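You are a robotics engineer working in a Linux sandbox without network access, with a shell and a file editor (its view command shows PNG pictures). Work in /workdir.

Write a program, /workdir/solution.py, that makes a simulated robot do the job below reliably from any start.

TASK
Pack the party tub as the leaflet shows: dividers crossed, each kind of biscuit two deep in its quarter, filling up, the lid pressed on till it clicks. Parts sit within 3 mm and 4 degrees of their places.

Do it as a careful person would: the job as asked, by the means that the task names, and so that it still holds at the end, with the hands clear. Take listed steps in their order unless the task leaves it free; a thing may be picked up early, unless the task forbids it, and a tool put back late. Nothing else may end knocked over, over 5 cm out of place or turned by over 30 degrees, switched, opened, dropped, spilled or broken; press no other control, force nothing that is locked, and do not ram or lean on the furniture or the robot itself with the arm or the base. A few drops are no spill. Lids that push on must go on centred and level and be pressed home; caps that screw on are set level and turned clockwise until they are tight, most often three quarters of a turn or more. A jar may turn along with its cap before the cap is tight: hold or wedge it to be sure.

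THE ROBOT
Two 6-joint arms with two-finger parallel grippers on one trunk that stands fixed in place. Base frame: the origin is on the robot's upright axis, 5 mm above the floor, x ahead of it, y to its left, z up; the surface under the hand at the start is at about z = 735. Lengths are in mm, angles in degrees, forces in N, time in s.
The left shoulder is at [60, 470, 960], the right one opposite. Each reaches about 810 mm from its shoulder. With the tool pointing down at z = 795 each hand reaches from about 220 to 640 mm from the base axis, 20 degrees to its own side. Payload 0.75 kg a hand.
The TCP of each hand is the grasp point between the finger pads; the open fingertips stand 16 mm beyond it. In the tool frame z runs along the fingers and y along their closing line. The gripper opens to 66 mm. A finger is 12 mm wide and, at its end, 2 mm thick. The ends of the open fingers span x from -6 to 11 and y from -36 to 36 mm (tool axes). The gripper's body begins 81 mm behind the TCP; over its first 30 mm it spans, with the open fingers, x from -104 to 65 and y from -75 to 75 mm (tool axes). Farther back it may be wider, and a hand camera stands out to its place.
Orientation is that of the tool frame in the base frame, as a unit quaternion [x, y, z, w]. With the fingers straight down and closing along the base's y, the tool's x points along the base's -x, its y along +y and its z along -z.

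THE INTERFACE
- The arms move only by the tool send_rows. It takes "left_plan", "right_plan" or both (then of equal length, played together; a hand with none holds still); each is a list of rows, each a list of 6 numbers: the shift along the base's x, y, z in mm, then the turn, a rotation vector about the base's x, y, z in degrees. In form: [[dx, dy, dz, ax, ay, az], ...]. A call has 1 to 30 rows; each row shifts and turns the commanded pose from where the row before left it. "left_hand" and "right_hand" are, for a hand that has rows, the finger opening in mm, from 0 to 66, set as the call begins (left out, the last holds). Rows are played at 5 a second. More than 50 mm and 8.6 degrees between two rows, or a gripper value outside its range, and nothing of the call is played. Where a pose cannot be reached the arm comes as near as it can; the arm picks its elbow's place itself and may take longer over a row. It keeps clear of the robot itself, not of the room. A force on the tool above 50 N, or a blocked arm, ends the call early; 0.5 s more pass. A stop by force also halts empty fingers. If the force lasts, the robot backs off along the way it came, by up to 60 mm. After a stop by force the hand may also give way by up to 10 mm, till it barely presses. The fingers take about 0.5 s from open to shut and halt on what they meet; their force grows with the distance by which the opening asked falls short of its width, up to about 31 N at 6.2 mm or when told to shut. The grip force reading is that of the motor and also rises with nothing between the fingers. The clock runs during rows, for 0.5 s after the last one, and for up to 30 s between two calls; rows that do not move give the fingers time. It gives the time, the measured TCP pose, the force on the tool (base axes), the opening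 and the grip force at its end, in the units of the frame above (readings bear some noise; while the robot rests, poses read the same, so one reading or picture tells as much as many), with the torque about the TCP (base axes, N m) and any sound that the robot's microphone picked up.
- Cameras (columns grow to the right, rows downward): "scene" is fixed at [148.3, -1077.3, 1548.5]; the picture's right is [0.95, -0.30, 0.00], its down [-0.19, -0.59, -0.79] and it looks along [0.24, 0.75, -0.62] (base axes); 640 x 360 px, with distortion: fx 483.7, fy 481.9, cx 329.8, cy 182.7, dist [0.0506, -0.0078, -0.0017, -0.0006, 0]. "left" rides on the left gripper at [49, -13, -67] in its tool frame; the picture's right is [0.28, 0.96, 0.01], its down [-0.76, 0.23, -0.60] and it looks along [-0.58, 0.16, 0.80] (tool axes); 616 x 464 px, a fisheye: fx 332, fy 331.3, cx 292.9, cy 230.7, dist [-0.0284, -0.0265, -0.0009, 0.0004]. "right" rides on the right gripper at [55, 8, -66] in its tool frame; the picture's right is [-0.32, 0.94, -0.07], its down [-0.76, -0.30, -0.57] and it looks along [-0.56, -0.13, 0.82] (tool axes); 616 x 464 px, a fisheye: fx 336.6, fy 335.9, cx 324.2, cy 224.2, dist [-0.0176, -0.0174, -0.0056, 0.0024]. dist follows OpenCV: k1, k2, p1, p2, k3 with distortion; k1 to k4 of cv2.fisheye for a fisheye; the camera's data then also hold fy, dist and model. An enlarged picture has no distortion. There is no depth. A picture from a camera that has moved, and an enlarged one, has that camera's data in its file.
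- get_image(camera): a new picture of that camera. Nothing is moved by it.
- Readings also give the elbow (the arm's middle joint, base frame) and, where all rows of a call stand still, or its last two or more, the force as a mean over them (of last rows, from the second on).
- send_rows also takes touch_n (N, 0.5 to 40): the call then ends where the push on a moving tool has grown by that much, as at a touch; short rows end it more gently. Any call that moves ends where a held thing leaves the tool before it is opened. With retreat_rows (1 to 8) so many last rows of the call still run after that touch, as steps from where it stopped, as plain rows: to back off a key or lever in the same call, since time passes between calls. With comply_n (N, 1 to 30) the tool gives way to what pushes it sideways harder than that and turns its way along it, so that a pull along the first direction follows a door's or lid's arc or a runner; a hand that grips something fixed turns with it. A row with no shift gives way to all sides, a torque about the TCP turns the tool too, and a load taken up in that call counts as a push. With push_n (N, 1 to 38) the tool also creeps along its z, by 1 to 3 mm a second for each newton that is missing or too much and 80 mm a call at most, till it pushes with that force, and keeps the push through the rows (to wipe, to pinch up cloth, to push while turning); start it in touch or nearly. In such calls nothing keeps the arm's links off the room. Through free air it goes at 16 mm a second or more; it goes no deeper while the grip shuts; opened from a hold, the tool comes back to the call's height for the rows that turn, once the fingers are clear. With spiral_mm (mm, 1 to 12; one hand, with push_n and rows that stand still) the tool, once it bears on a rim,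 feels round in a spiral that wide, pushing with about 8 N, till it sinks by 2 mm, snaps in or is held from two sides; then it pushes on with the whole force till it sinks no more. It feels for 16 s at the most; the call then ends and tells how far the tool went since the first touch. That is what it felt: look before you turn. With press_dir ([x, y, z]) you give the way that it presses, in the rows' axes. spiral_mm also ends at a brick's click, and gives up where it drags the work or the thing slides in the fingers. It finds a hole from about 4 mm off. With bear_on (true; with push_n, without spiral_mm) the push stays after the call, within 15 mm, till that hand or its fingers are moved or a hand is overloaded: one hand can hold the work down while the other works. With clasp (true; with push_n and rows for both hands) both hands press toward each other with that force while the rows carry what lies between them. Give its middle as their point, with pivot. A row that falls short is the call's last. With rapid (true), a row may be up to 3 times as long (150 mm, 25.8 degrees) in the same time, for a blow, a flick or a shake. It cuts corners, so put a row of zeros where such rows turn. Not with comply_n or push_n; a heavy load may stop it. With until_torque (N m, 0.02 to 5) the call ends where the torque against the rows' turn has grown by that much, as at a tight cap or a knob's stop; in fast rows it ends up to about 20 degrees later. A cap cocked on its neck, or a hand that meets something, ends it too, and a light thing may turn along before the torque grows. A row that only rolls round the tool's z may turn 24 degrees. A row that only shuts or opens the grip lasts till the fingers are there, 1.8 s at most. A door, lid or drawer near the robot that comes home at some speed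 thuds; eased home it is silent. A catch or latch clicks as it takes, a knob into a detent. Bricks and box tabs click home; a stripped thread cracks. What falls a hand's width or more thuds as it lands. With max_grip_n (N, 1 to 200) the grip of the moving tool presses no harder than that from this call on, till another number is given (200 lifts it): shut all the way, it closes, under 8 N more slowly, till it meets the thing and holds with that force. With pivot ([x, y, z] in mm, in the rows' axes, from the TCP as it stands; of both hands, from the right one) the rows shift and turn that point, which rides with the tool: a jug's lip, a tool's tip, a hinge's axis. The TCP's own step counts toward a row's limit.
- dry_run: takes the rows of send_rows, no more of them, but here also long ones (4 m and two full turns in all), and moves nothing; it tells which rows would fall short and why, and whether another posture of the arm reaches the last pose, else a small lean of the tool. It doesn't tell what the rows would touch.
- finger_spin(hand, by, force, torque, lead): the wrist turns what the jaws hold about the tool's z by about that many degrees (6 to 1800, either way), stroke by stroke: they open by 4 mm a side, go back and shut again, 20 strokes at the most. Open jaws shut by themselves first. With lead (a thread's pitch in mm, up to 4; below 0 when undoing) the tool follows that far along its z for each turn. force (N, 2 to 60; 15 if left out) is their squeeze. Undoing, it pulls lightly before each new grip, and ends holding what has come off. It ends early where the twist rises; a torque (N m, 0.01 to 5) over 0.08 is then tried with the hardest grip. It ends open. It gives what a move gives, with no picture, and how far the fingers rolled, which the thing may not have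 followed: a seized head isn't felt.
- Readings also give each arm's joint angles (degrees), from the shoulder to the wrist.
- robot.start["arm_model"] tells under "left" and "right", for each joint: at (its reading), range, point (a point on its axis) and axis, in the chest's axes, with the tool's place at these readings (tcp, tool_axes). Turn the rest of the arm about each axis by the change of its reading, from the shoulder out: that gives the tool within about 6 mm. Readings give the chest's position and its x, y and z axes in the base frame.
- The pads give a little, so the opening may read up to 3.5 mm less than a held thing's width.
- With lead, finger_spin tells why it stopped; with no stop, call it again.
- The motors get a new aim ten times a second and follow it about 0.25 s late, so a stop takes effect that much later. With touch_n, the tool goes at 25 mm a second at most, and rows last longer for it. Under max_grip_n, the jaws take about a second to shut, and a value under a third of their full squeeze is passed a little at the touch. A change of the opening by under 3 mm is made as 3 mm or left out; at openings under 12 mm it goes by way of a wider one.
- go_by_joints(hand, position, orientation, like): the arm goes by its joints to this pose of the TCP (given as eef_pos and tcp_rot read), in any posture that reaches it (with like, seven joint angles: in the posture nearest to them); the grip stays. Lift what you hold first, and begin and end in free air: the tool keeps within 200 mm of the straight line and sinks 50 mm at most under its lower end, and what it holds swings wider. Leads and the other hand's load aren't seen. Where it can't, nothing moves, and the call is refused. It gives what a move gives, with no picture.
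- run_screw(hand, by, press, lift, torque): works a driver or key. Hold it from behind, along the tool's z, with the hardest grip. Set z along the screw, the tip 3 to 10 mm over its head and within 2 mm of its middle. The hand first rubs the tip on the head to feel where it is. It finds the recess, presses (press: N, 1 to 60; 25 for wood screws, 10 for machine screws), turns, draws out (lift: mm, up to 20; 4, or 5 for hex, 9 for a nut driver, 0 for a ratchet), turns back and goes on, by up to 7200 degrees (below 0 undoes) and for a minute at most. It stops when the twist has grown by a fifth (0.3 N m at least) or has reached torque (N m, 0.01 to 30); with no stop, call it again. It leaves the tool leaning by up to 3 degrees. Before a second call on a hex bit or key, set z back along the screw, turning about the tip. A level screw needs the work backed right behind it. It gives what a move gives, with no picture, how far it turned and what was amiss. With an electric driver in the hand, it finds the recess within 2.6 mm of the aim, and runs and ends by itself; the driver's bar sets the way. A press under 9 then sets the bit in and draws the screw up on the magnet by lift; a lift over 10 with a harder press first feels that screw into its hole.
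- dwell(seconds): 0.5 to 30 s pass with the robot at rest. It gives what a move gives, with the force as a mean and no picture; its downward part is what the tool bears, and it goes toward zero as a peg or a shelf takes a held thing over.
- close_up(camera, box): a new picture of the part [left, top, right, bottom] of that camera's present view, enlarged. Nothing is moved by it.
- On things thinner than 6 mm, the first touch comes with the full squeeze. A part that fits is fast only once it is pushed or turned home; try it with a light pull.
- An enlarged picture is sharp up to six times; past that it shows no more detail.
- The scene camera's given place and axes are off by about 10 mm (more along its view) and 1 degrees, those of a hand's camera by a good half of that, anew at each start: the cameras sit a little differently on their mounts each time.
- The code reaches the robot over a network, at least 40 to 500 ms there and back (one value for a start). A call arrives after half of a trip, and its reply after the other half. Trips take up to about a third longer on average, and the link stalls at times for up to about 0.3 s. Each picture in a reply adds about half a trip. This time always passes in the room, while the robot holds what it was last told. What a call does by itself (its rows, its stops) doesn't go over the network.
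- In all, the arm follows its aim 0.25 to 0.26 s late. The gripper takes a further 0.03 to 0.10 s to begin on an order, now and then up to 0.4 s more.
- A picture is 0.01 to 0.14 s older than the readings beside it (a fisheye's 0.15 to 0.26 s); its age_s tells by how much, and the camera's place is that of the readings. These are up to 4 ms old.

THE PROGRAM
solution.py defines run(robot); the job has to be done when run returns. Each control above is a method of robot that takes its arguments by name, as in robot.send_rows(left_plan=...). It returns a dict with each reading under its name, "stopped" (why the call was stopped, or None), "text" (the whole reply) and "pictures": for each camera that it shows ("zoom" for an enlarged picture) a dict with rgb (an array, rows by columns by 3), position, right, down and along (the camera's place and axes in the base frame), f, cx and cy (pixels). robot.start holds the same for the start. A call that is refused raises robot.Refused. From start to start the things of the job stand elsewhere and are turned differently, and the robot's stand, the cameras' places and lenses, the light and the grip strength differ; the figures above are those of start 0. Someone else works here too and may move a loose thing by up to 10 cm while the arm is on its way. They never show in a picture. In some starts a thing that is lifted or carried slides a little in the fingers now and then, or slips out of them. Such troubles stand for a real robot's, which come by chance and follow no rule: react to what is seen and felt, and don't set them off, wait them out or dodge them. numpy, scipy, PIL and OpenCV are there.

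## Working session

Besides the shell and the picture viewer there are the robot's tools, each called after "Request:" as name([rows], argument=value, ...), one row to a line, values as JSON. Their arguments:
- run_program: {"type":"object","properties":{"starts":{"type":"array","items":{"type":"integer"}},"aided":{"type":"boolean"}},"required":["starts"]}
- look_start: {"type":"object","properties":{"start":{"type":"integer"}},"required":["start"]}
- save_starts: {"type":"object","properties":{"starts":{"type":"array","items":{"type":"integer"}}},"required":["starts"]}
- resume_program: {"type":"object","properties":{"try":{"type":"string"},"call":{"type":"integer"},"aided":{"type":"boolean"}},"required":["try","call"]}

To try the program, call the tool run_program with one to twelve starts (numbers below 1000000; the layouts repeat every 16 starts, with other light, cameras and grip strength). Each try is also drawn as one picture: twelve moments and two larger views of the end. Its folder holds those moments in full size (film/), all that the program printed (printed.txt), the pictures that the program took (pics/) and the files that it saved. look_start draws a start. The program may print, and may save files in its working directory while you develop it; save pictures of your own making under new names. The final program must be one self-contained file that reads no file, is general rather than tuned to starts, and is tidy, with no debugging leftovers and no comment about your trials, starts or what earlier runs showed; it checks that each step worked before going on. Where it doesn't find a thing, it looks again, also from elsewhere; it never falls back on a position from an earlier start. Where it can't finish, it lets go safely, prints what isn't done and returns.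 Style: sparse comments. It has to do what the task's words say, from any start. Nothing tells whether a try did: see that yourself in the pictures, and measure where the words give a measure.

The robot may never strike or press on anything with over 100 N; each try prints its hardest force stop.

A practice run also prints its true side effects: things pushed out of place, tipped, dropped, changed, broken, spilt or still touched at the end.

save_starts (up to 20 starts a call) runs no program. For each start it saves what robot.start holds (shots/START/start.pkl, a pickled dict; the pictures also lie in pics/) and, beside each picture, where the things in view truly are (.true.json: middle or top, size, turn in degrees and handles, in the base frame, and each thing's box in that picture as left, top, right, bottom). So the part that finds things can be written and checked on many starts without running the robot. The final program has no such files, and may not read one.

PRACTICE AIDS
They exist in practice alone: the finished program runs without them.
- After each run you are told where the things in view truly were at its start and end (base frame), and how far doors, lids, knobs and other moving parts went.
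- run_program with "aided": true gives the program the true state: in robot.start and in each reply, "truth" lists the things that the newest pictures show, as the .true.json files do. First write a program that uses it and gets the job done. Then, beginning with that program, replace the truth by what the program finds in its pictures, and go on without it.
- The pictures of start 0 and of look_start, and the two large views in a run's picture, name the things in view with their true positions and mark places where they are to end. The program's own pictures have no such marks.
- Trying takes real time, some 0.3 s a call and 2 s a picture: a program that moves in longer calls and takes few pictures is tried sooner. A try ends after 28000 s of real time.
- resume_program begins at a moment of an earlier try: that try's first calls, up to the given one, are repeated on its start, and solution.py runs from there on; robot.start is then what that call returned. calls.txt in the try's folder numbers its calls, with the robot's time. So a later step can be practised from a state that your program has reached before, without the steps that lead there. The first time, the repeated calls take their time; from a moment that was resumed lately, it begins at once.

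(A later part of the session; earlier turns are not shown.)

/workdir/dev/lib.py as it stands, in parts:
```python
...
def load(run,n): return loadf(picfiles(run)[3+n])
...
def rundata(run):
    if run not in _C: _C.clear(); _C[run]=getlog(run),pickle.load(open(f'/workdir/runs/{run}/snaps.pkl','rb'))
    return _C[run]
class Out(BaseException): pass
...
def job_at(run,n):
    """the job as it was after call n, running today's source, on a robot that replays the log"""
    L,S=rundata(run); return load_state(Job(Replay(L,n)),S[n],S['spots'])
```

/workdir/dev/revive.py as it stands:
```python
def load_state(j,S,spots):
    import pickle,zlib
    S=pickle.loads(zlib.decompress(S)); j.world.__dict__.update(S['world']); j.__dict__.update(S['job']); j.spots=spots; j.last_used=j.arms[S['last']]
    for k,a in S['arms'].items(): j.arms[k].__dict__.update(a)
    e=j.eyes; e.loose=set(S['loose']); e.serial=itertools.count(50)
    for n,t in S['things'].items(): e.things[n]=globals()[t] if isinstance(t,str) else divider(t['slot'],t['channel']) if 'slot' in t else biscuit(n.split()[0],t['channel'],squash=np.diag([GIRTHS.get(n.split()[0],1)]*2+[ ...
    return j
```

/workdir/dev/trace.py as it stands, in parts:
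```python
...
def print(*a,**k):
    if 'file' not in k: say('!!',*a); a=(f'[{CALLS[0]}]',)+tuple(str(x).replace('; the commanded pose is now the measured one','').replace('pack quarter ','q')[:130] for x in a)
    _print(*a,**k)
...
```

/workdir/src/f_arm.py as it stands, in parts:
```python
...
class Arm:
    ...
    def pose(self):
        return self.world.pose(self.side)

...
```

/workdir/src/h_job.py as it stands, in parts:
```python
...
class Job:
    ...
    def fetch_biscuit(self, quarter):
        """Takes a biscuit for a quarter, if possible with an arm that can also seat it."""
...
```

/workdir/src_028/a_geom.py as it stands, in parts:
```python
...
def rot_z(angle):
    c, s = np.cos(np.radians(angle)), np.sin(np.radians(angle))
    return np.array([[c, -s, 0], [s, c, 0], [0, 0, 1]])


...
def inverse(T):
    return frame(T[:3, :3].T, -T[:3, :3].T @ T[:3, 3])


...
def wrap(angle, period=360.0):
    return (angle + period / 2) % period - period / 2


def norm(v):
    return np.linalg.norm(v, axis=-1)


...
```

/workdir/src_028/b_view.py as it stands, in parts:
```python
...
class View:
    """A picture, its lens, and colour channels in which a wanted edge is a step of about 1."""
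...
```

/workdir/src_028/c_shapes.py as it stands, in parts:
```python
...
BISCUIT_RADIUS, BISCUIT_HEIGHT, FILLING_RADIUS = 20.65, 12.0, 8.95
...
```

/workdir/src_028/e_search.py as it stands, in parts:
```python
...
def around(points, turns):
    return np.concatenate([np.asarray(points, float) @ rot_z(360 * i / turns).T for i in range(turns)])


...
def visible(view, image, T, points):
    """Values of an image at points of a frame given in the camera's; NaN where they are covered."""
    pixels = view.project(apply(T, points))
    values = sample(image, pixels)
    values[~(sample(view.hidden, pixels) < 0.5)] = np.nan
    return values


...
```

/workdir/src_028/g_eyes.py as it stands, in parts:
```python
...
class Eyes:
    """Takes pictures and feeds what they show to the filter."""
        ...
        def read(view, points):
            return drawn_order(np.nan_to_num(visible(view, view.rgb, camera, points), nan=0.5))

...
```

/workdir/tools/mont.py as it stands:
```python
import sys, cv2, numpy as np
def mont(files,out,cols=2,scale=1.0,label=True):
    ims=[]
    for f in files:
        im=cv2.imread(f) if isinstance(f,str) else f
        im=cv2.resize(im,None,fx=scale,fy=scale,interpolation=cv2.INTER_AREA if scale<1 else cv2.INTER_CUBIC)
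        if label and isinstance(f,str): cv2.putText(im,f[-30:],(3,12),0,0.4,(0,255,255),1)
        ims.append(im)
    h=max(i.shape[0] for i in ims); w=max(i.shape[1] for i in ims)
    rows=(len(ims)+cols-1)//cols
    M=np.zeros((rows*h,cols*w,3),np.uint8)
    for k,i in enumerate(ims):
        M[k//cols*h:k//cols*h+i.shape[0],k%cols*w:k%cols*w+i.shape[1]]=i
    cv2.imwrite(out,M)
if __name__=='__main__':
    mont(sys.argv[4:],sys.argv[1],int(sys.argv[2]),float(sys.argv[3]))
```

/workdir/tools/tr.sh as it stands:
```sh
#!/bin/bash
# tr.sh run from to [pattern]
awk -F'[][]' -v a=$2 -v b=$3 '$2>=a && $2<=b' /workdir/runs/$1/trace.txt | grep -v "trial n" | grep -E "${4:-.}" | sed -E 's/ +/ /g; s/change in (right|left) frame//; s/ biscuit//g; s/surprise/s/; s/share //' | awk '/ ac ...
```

View /workdir/view/a.png

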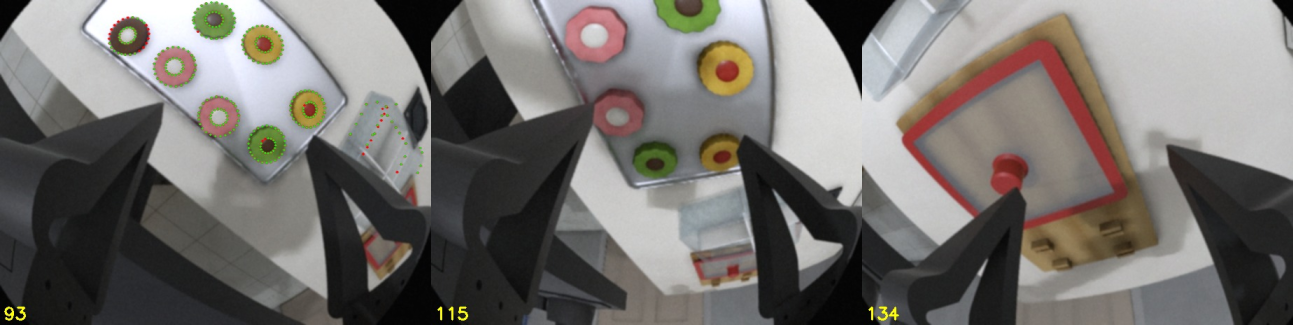

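```bash
cd /workdir && cat > dev/t2.py <<'EOF'
exec(open('/workdir/dev/lib.py').read())
import re,warnings; warnings.simplefilter('ignore')
last={}
oc=Eyes.crowding
def cr(self,view,middle,headings):
    v=list(oc(self,view,middle,headings)); last['c']=(np.array(headings),np.array(v)); return v
Eyes.crowding=cr
def tb(self,arm,name,R,offset,opening):
    h,v=last['c']; hd=np.degrees(np.arctan2(R[1,1],R[0,1]))-90; i=np.argmin(abs(wrap(h-hd)))
    out.append(f'{v[i]:.2f}/{v.min():.2f}'+(f'({n})' if v[i]>0.5 else '')); raise Out()
Job.take_biscuit=tb
for run in sys.argv[1:]:
    L,S=rundata(run); out=[]
    for n in [int(re.match(r'\[(\d+)\]',l).group(1)) for l in open(f'runs/{run}/trace.txt') if '== fetch_biscuit' in l]:
        if n not in S: continue
        job=job_at(run,n); last.clear()
        try: job.fetch_biscuit(min(range(4), key=lambda q: len(job.stacks[q])))
        except (Out,Failed,KeyError,ValueError) as e: pass
    print(run,' '.join(out),flush=True)
EOF
export OMP_NUM_THREADS=1 OPENBLAS_NUM_THREADS=1; (timeout 560 python3 dev/t2.py 035_start56 035_start62 035_start63 035_start64 035_start65 035_start66 & timeout 560 python3 dev/t2.py 035_start67 035_start68 035_start69 035_start70 035_start71 035_start72; wait) 2>&1 | tail -20
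```

```text
035_start67 1.54/1.54(92) 0.10/0.05 0.12/0.11 0.08/0.06 0.18/0.18 1.02/0.38(198) 0.04/0.04 1.18/1.18(233) 0.00/0.00 1.20/1.20(276) 0.09/0.09 1.28/1.28(319) 0.01/0.00 0.18/0.18 0.54/0.54(429) 1.66/1.66(449)
035_start56 0.05/0.05 1.40/1.40(166) 1.33/1.33(192) 1.53/1.52(209) 0.06/0.06 0.21/0.19 0.56/0.56(260) 0.27/0.27 0.82/0.82(306) 1.53/1.52(322) 0.13/0.13 0.93/0.86(377)
035_start62 0.03/0.03 0.00/0.00 0.06/0.06 0.05/0.01 0.00/0.00 0.06/0.06 0.04/0.04 0.05/0.05 0.09/0.09 0.14/0.13 0.24/0.24 0.11/0.11
035_start68 0.00/0.00 0.12/0.12 0.11/0.04 0.17/0.17 0.00/0.00 0.20/0.17 1.62/1.52(213) 0.04/0.04 0.30/0.30 0.10/0.07 0.10/0.08 0.09/0.09 0.04/0.04 0.38/0.38
035_start63 0.02/0.02 0.15/0.15 0.11/0.11 0.10/0.10 0.04/0.04 0.02/0.02 0.01/0.01 0.00/0.00 0.03/0.03 0.12/0.11 0.67/0.67(310) 0.17/0.17
035_start69 0.00/0.00 0.00/0.00 0.03/0.03 0.07/0.03 0.40/0.40 0.00/0.00 0.00/0.00 0.05/0.00 0.04/0.04 0.04/0.03 0.08/0.08 0.00/0.00 0.19/0.19 0.01/0.01
035_start64 0.00/0.00 0.21/0.14 0.19/0.19 0.01/0.01 0.37/0.29 1.50/1.41(216) 0.01/0.01 0.46/0.45 0.35/0.35 0.00/0.00 0.15/0.06 0.04/0.04 0.43/0.31 0.05/0.05 0.17/0.06
035_start70 0.01/0.00 0.00/0.00 0.03/0.03 0.03/0.02 0.16/0.16 0.07/0.07 1.68/1.50(209) 0.02/0.02 0.04/0.04 0.08/0.08
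035_start65 1.38/1.38(87) 0.05/0.05 1.60/1.60(133) 0.01/0.00 1.10/1.10(284) 1.57/1.50(302) 0.16/0.16 1.50/1.50(355) 1.50/1.50(379)
035_start66 1.48/1.04(101)
035_start71 1.60/1.50(92) 0.28/0.28 1.51/1.51(121) 0.35/0.35 0.01/0.00 0.00/0.00 1.52/1.50(213) 1.52/1.50(314) 1.58/1.51(327) 0.36/0.36 0.01/0.00 0.03/0.03 0.27/0.27 0.01/0.01 0.19/0.19
035_start72 0.01/0.01 1.08/1.08(110) 1.09/1.09(138) 0.41/0.38 0.03/0.01 0.16/0.16 1.11/1.11(270) 0.10/0.10 0.33/0.32 0.40/0.39 0.13/0.13 1.36/1.29(397)
```

```bash
cd /workdir && cat > dev/t2.py <<'EOF'
exec(open('/workdir/dev/lib.py').read())
import re,warnings; warnings.simplefilter('ignore')
def cr(self,view,middle,headings):
    out.append(dict(run=run,n=self.robot.n,pic=L[self.robot.n][2]['pictures'],hidden=np.packbits(view.hidden>0.5),cam=self.world.pose(view.camera),middle=middle,k=self.world.scale,truth=L[self.robot.n][2]['truth']))
    raise Out()
Eyes.crowding=cr
out=[]
for run in sys.argv[2:]:
    L,S=rundata(run)
    for n in [int(re.match(r'\[(\d+)\]',l).group(1)) for l in open(f'runs/{run}/trace.txt') if '== fetch_biscuit' in l]:
        if n not in S: continue
        job=job_at(run,n)
        try: job.fetch_biscuit(min(range(4), key=lambda q: len(job.stacks[q])))
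        except (Out,Failed,KeyError,ValueError) as e: pass
pickle.dump(out,open(sys.argv[1],'wb'))
EOF
export OMP_NUM_THREADS=1 OPENBLAS_NUM_THREADS=1; (timeout 560 python3 dev/t2.py data/rim1.pkl 035_start56 035_start62 035_start63 035_start64 035_start65 035_start66 & timeout 560 python3 dev/t2.py data/rim2.pkl 035_start67 035_start68 035_start69 035_start70 035_start71 035_start72; wait) 2>&1 | tail; python3 - <<'EOF'
import pickle
D=pickle.load(open('/workdir/data/rim2.pkl','rb')); print(len(D))
for t in D[0]['truth']:
    if 'biscuit' not in t['name'] or 'tray' in t['name']: print(t)
EOF
grep -h -i "tray" shots/0/pics/*left.true.json shots/0/*.true.json 2>/dev/null | head -3 | cut -c1-300
```

```text
81
{'name': 'party tub', 'centre': [486.0, -115.0, 769.0], 'size': [149.0, 149.0, 44.0], 'yaw': -84.0, 'tilt': 0, 'foot_top_z': [747.0, 791.0]}
{'name': 'tub divider', 'centre': [486.0, -115.0, 767.0], 'size': [141.0, 3.0, 32.0], 'yaw': -84.0, 'tilt': 0, 'foot_top_z': [751.0, 783.0]}
{'name': 'tub divider', 'centre': [486.0, -115.0, 767.0], 'size': [141.0, 3.0, 32.0], 'yaw': -174.0, 'tilt': 180, 'foot_top_z': [751.0, 783.0]}
{'name': 'tub lid', 'centre': [577.0, -302.0, 770.0], 'size': [150.0, 150.0, 30.0], 'yaw': -21.0, 'tilt': 0, 'foot_top_z': [755.0, 785.0]}
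{'name': 'biscuit tray', 'centre': [382.0, 133.0, 752.0], 'size': [294.0, 150.0, 10.0], 'yaw': -84.0, 'tilt': 0, 'foot_top_z': [747.0, 757.0]}
{'name': 'lower bearing block', 'centre': [461.0, 365.0, 757.0], 'size': [24.0, 40.0, 19.0], 'yaw': -35.0, 'tilt': 0, 'foot_top_z': [747.0, 766.0]}
{'name': 'middle bearing block', 'centre': [528.0, 437.0, 769.0], 'size': [24.0, 40.0, 43.0], 'yaw': -78.0, 'tilt': 0, 'foot_top_z': [747.0, 791.0]}
{'name': 'lower bearing block', 'centre': [508.0, 288.0, 757.0], 'size': [24.0, 40.0, 19.0], 'yaw': -56.0, 'tilt': 0, 'foot_top_z': [747.0, 766.0]}
{"time_s": 0.0, "things": [{"name": "party tub", "centre": [383.0, -60.0, 757.0], "size": [153.0, 153.0, 45.0], "yaw": -98.0, "tilt": 0, "foot_top_z": [735.0, 780.0], "box": [-17, -45, 152, 160]}, {"name": "tub divider", "centre": [326.0, -404.0, 759.0], "size": [145.0, 3.0, 32.0], "yaw": -174.0, "t
```

```bash
cd /workdir && cat > dev/rim.py <<'EOF'
exec(open('/workdir/dev/lib.py').read())
import warnings,time; warnings.simplefilter('ignore')
D=pickle.load(open('data/rim1.pkl','rb'))+pickle.load(open('data/rim2.pkl','rb'))
def rims(view,cam,middle,k):
    radius=BISCUIT_RADIUS*k
    light=np.log(view.channels["light"])
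    lines=cv2.dilate(cv2.morphologyEx(light,cv2.MORPH_BLACKHAT,np.ones((11,11),np.uint8)),np.ones((3,3),np.uint8))
    lines[cv2.dilate(view.channels["colour"],np.ones((7,7),np.uint8))>0.5]=np.nan
    turns,distances=np.arange(0,360,4),radius+np.arange(-2,18)
    pts=around([[a,b,0] for a in distances for b in range(-60,61,4)],len(turns))
    v=visible(view,lines,inverse(cam),middle+pts).reshape(len(turns),len(distances),-1)
    v=np.clip(v/0.12,0,1)
    return turns,distances,np.maximum(*[np.nansum(h,2)/(np.isfinite(h).sum(2)+2) for h in (v[...,:20],v[...,-20:])])
res=[]
for d in D:
    cam,p=list(d['pic'].items())[0]; p=dict(p,rgb=cv2.imdecode(p['rgb'],1)); view=View(p,cam)
    view.hidden=np.unpackbits(d['hidden'])[:view.hidden.size].reshape(view.hidden.shape).astype(np.float32)
    tray=[t for t in d['truth'] if t['name']=='biscuit tray']
    if not tray: continue
    tray=tray[0]; b=min((np.array(t['centre']) for t in d['truth'] if t['name'].endswith('biscuit')),key=lambda c:norm(c-d['middle']))
    t0=time.time(); turns,dist,s=rims(view,d['cam'],d['middle'],d['k']); t0=time.time()-t0
    false=np.ones(len(turns),bool); tp=[]
    for i in range(4):
        a=tray['yaw']+90*i; n=rot_z(a)[:,0]; e=tray['size'][i%2]/2-(b-tray['centre'])@n
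        near=abs(wrap(turns-a))<25
        if e<dist[-1]+14: false&=~near
        if dist[0]<e<dist[-1]-1:
            j=np.unravel_index((s*near[:,None]).argmax(),s.shape); tp.append((e-BISCUIT_RADIUS*d['k'],s[j],dist[j[1]]-e,wrap(turns[j[0]]-a)))
    res.append((d['run'],d['n'],tp,s[false].max(initial=0)))
print(t0)
TP=np.array([t for r in res for t in r[2]]); print(len(TP)); print(np.percentile(TP,[0,5,25,50,75,95,100],axis=0))
print('false',np.percentile([r[3] for r in res],[50,75,90,95,98,100]))
print([(r[0][-2:],r[1],round(r[3],2)) for r in res if r[3]>0.6])
print([(r[0][-2:],r[1],np.round(t,2)) for r in res for t in r[2] if t[1]<0.7])
EOF
python3 dev/rim.py
```

```text
Traceback (most recent call last):
  File "/workdir/dev/rim.py", line 21, in <module>
    t0=time.time(); turns,dist,s=rims(view,d['cam'],d['middle'],d['k']); t0=time.time()-t0
                                 ~~~~^^^^^^^^^^^^^^^^^^^^^^^^^^^^^^^^^^
  File "/workdir/dev/rim.py", line 11, in rims
    v=visible(view,lines,inverse(cam),middle+pts).reshape(len(turns),len(distances),-1)
      ~~~~~~~^^^^^^^^^^^^^^^^^^^^^^^^^^^^^^^^^^^^
  File "/workdir/src/e_search.py", line 85, in visible
    values = sample(image, pixels)
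  File "/workdir/src/b_view.py", line 75, in sample
    values = cv2.remap(image, grid, None, cv2.INTER_LINEAR, borderMode=cv2.BORDER_CONSTANT,
cv2.error: OpenCV(4.12.0) /io/opencv/modules/imgproc/src/imgwarp.cpp:1713: error: (-215:Assertion failed) dst.cols < SHRT_MAX && dst.rows < SHRT_MAX && src.cols < SHRT_MAX && src.rows < SHRT_MAX in function 'remap'
```

```bash
cd /workdir && sed -n 60,185p src/b_view.py; sed -n 1,10p src/e_search.py; sed -i 's/v=visible(view,lines,inverse(cam),middle+pts).reshape(len(turns),len(distances),-1)/v=visible(view,lines,inverse(cam),middle+pts.reshape(len(turns),len(distances),-1,3))/' dev/rim.py; python3 dev/rim.py
```

```text
        return self.hidden + self.murky if channel == "tint" else self.hidden

    def patch(self, points, margin):
        """A mask of the convex outline of these camera-frame points."""
        mask = np.zeros_like(self.hidden)
        if points[:, 2].min() > 5:
            hull = cv2.convexHull(np.clip(self.project(points), -5000, 5000).astype(np.int32))
            cv2.fillConvexPoly(mask, hull, 1.0)
            cv2.polylines(mask, [hull], True, 1.0, 2 * margin)
        return mask


def sample(image, pixels):
    """Values of the image at these pixels, NaN outside it."""
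    grid = np.clip(pixels, -9, 9999).reshape(len(pixels), -1, 2).astype(np.float32)
    values = cv2.remap(image, grid, None, cv2.INTER_LINEAR, borderMode=cv2.BORDER_CONSTANT,
                       borderValue=(np.nan,) * 3)
    return values.reshape(pixels.shape[:-1] + image.shape[2:])


# ---------------------------------------------------------------- fitting outlines
# An outline is a list of (channel, pieces, roughness in mm). A piece of edge is three points:
# its middle, its end, and a point on the side where the channel is higher.

def line(start, end, side, count):
    start, end = np.asarray(start, float), np.asarray(end, float)
    middle = start + (np.arange(count)[:, None] + 0.5) / count * (end - start)
    return np.stack([middle, middle + (end - start) / (2 * count), middle + side], 1)


def ring(radius, z, count):
    angle = np.arange(count) * 2 * np.pi / count
    return np.c_[radius * np.cos(angle), radius * np.sin(angle), np.full(count, z)]


def silhouette(points, eye):
    """Index pairs of the edges that bound the convex hull of the points as seen from the eye."""
    rays = unit(points - eye)
    rays = rays @ upright_on(unit(rays.mean(0)))
    flat = rays[:, :2] / np.maximum(rays[:, 2:], 0.05)
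    order = cv2.convexHull(flat.astype(np.float32), returnPoints=False).ravel()
    return list(zip(order, np.roll(order, -1)))


def edge_normals(pixels):
    normal = unit((pixels[:, 1] - pixels[:, 0])[:, ::-1] * [1, -1])
    return normal * np.where(((pixels[:, 2] - pixels[:, 0]) * normal).sum(1) < 0, -1, 1)[:, None]


def find_edges(view, channel, pieces, reach):
    """Searches across each piece (camera frame) for its step: pixels, normals, seen and found flags."""
    pixels = view.project(pieces)
    along, normal = pixels[:, 1] - pixels[:, 0], edge_normals(pixels)
    offsets = np.arange(-np.ceil(reach) - 3, np.ceil(reach) + 3.1, 0.5)
    grid = (pixels[:, 0, None, None] + offsets[None, :, None, None] * normal[:, None, None]
            + np.linspace(-1, 1, 9)[None, None, :, None] * along[:, None, None])
    blocked = ndimage.maximum_filter1d(~(sample(view.cover(channel), grid).max(2) < 0.5), 7, axis=1)
    colours = np.nan_to_num(sample(view.rgb, grid).mean(2))
    slopes = 7 * ndimage.gaussian_filter1d(colours, 2.0, order=1, axis=1, mode="nearest")
    steps = norm(slopes) / 0.2
    if channel != "any":
        profile = np.nan_to_num(sample(view.channels[channel], grid).mean(2))
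        # a divider has much the colour of the table, so any edge counts for something
        steps = np.maximum(7 * ndimage.gaussian_filter1d(profile, 2.4, order=1, axis=1, mode="nearest"),
                           0.6 * np.tanh(steps) * (channel in ("pale", "warm")))

    def peak(strength, weight):
        crest = (strength >= np.roll(strength, 1, 1)) & (strength >= np.roll(strength, -1, 1))
        score = strength * weight * crest * ~blocked * (abs(offsets) <= reach + 0.5)
        best = np.clip(score.argmax(1), 5, len(offsets) - 6)
        low, top, high = (strength[rows, best + i] for i in (-1, 0, 1))
        fine = np.clip(0.25 * (low - high) / np.minimum(low - 2 * top + high, -1e-9), -0.5, 0.5)
        return best, offsets[best] + fine, top * (score[rows, best] > 0)

    rows = np.arange(len(pieces))
    best, offset, height = peak(steps, np.exp(-0.5 * (offsets / reach) ** 2))
    if channel != "tint":
        # colour ratios put a blurred edge too far into its darker side
        contrast = colours[rows, best + 5] - colours[rows, best - 5]
        _, exact, sharp = peak((slopes * contrast[:, None]).sum(2), abs(offsets - offset[:, None]) <= 2)
        offset = np.where(sharp > 0.01, exact, offset)
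    seen = ~blocked[:, len(offsets) // 2]
    return pixels[:, 0] + offset[:, None] * normal, normal, seen, seen & (height > 0.25)


class Fit:
    """The pose, in the camera's frame, that lays a shape's outline on the picture's edges."""

    def __init__(self, view, shape, start, expected, spread, reach):
        stiffness = np.linalg.inv(spread)
        self.pose = start
        while True:
            outline = shape(inverse(self.pose)[:3, 3])
            points = np.concatenate([pieces[:, 0] for _, pieces, _ in outline])
            roughness = np.concatenate([np.full(len(pieces), rough) for _, pieces, rough in outline])
            placed = apply(self.pose, points)
            moves = np.stack([view.project(placed + 0.1 * e) - view.project(placed) for e in np.eye(3)], 2) * 10
            inside = (abs(view.project(placed) / view.size - 0.5) < 0.5).all(1)
            per_mm = np.median(np.sqrt((moves[inside] ** 2).sum((1, 2)) / 2)) if inside.any() else 1.0
            search = np.clip(reach * per_mm, 2.0, 40.0)
            edges = [find_edges(view, c, apply(self.pose, p), search) for c, p, _ in outline]
            pixels, normals, seen, found = (np.concatenate(column) for column in zip(*edges))
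            gradient = np.einsum("ni,nij->nj", normals, moves)
            noise = np.hypot(0.35, roughness * norm(gradient))
            jacobian = np.c_[gradient, np.radians(np.cross(placed - self.pose[:3, 3], gradient))]
            # neighbouring pieces share their errors
            weight = found / noise ** 2 * min(1.0, 24 / max(found.sum(), 1))
            for _ in range(5):
                miss = ((view.project(apply(self.pose, points)) - pixels) * normals).sum(1) * found
                robust = weight / (1 + (miss / np.maximum(1.5 * noise, search / 4)) ** 2)
                self.information = jacobian.T @ (jacobian * robust[:, None])
                self.pull = jacobian.T @ (robust * miss)
                step = -np.linalg.solve(self.information + stiffness,
                                        self.pull + stiffness @ difference(self.pose, expected))
                self.pose = nudged(self.pose, step)
                self.pull += self.information @ step
            if reach < 0.8:
                break
            reach *= 0.65
        self.points, self.seen = points, seen
        self.matched = found & (abs(miss) < 2.5 * noise)
        self.count = int(self.matched.sum())
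        self.support = float((found / (1 + (miss / (1.5 * noise)) ** 2)).sum())
        self.share = self.count / max(seen.sum(), 1)
        away = difference(self.pose, expected)
        self.surprise = float(np.sqrt(away @ stiffness @ away))
# ---------------------------------------------------------------- searching a picture

TABLE_AREA = np.array([[100.0, -920.0], [800.0, 540.0]])


def around(points, turns):
    return np.concatenate([np.asarray(points, float) @ rot_z(360 * i / turns).T for i in range(turns)])


class Pattern:
0.01722407341003418
53
[[  1.80   0.14 -10.47  -7.00]
 [  3.06   0.57  -7.07  -6.00]
 [  4.99   0.89  -3.53  -4.00]
 [  8.43   0.91  -0.81  -2.00]
 [ 11.53   0.91   1.02   0.00]
 [ 15.08   0.91   2.53   6.20]
 [ 15.66   0.91   3.87  24.00]]
false [ 0.45  0.51  0.56  0.59  0.82  0.91]
[('62', 164, np.float64(0.91)), ('62', 272, np.float64(0.91)), ('62', 322, np.float64(0.91)), ('66', 103, np.float64(0.76)), ('70', 256, np.float64(0.61))]
[('56', 262, array([11.47,  0.19, -8.47, 24.00])), ('56', 379, array([ 11.47,   0.14, -10.47,   8.00])), ('72', 399, array([ 9.44,  0.18, -6.44, 24.00]))]
```

```bash
cd /workdir && for c in "11 0.3" "7 0.25" "9 0.4" "7 0.15"; do set -- $c; sed -e "s/np.ones((11,11)/np.ones(($1,$1)/; s|v=np.clip(v/0.12,0,1)|v=np.tanh(v/$2)|" dev/rim.py > /tmp/rim2.py; echo $c; python3 /tmp/rim2.py | head -10 | tail -8; done
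```

```text
11 0.3
[[  1.80   0.06 -13.47  -5.00]
 [  3.06   0.39  -6.17  -2.40]
 [  4.99   0.82  -4.47  -2.00]
 [  8.43   0.84  -3.81   0.00]
 [ 11.53   0.87  -2.47   0.00]
 [ 15.08   0.90   1.25   2.00]
 [ 15.66   0.91   1.40  24.00]]
false [ 0.29  0.35  0.39  0.42  0.66  0.90]
7 0.25
[[  1.80   0.04 -13.47  -5.00]
 [  3.06   0.36  -5.72  -2.40]
 [  4.99   0.82  -4.47  -2.00]
 [  8.43   0.85  -3.89   0.00]
 [ 11.53   0.87  -3.14   0.00]
 [ 15.08   0.90   1.25   4.40]
 [ 15.66   0.91   3.53  20.00]]
false [ 0.26  0.30  0.34  0.39  0.65  0.90]
9 0.4
[[  1.80   0.04 -13.47  -5.00]
 [  3.06   0.36  -5.97  -3.40]
 [  4.99   0.74  -4.45  -2.00]
 [  8.43   0.78  -3.83   0.00]
 [ 11.53   0.82  -2.81   0.00]
 [ 15.08   0.88   1.25   2.00]
 [ 15.66   0.90   1.40  24.00]]
false [ 0.24  0.28  0.32  0.37  0.61  0.87]
7 0.15
[[  1.80   0.07 -13.47  -5.00]
 [  3.06   0.39  -5.88  -2.40]
 [  4.99   0.86  -4.53  -2.00]
 [  8.43   0.88  -3.89   0.00]
 [ 11.53   0.90  -3.03   0.00]
 [ 15.08   0.91   1.38   4.40]
 [ 15.66   0.91   3.53  20.00]]
false [ 0.31  0.36  0.40  0.45  0.68  0.91]
```

```bash
cd /workdir && python3 - <<'EOF'
import pickle,glob,re
seen={}
for r in sorted(glob.glob('runs/03[45]_*')+glob.glob('runs/024_*')):
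    try: L=pickle.load(open(r+'/log.pkl','rb'))
    except Exception: continue
    for i,e in enumerate(L):
        t=e[2].get('text','')
        if 'short' in t or 'reach' in t:
            ls=[l for l in t.split('\n') if 'short' in l or 'reach' in l]
            print(r,i,e[2].get('stopped'),ls[0][:330], [k for k in e[2] if 'reach' in k or 'short' in k])
EOF
tools/tr.sh 035_start66 103 125 | cut -c1-150
```

```text
runs/035_start66 108 None right hand out of reach, approached as far as the arm can: row 3 (row 3: the arm would meet the robot's body; short by 4.0 mm and 0.0 degrees) ['right hand out of reach, approached as far as the arm can']

[103] fit right butter 8 n42/42 1.00 s 0.3 =>  [-0.3 0.4 -0.2 -0.0 0.0 0.7] k 0.997
[103] fit right pandan 4 n38/42 0.90 s 0.8 =>  [ 0.2 0.0 -1.0 0.2 0.1 -0.4] k 0.996
[103] fit right strawberry 7 n41/42 0.98 s 0.4 =>  [ 0.1 -0.0 0.0 -0.0 0.0 1.7] k 0.996
[103] notice_biscuits -> ['butter 8', 'pandan 4', 'strawberry 7']
[103] == take_biscuit right butter 8
[105] go right calls 2 err [ 0.1 0.6 1.4 -0.0 0.0 -0.1] F [5.26, 8.76, -1.23]
[106] fit right butter 8 n38/39 0.97 s 1.1 =>  [-0.6 0.3 -1.1 -0.3 -0.1 -0.8] k 0.996
[107] go right calls 1 err [-1.2 -0.2 0.4 0.1 -0.3 0.0] F [2.45, 4.09, 4.46]
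[108] Traceback (most recent call last):
```

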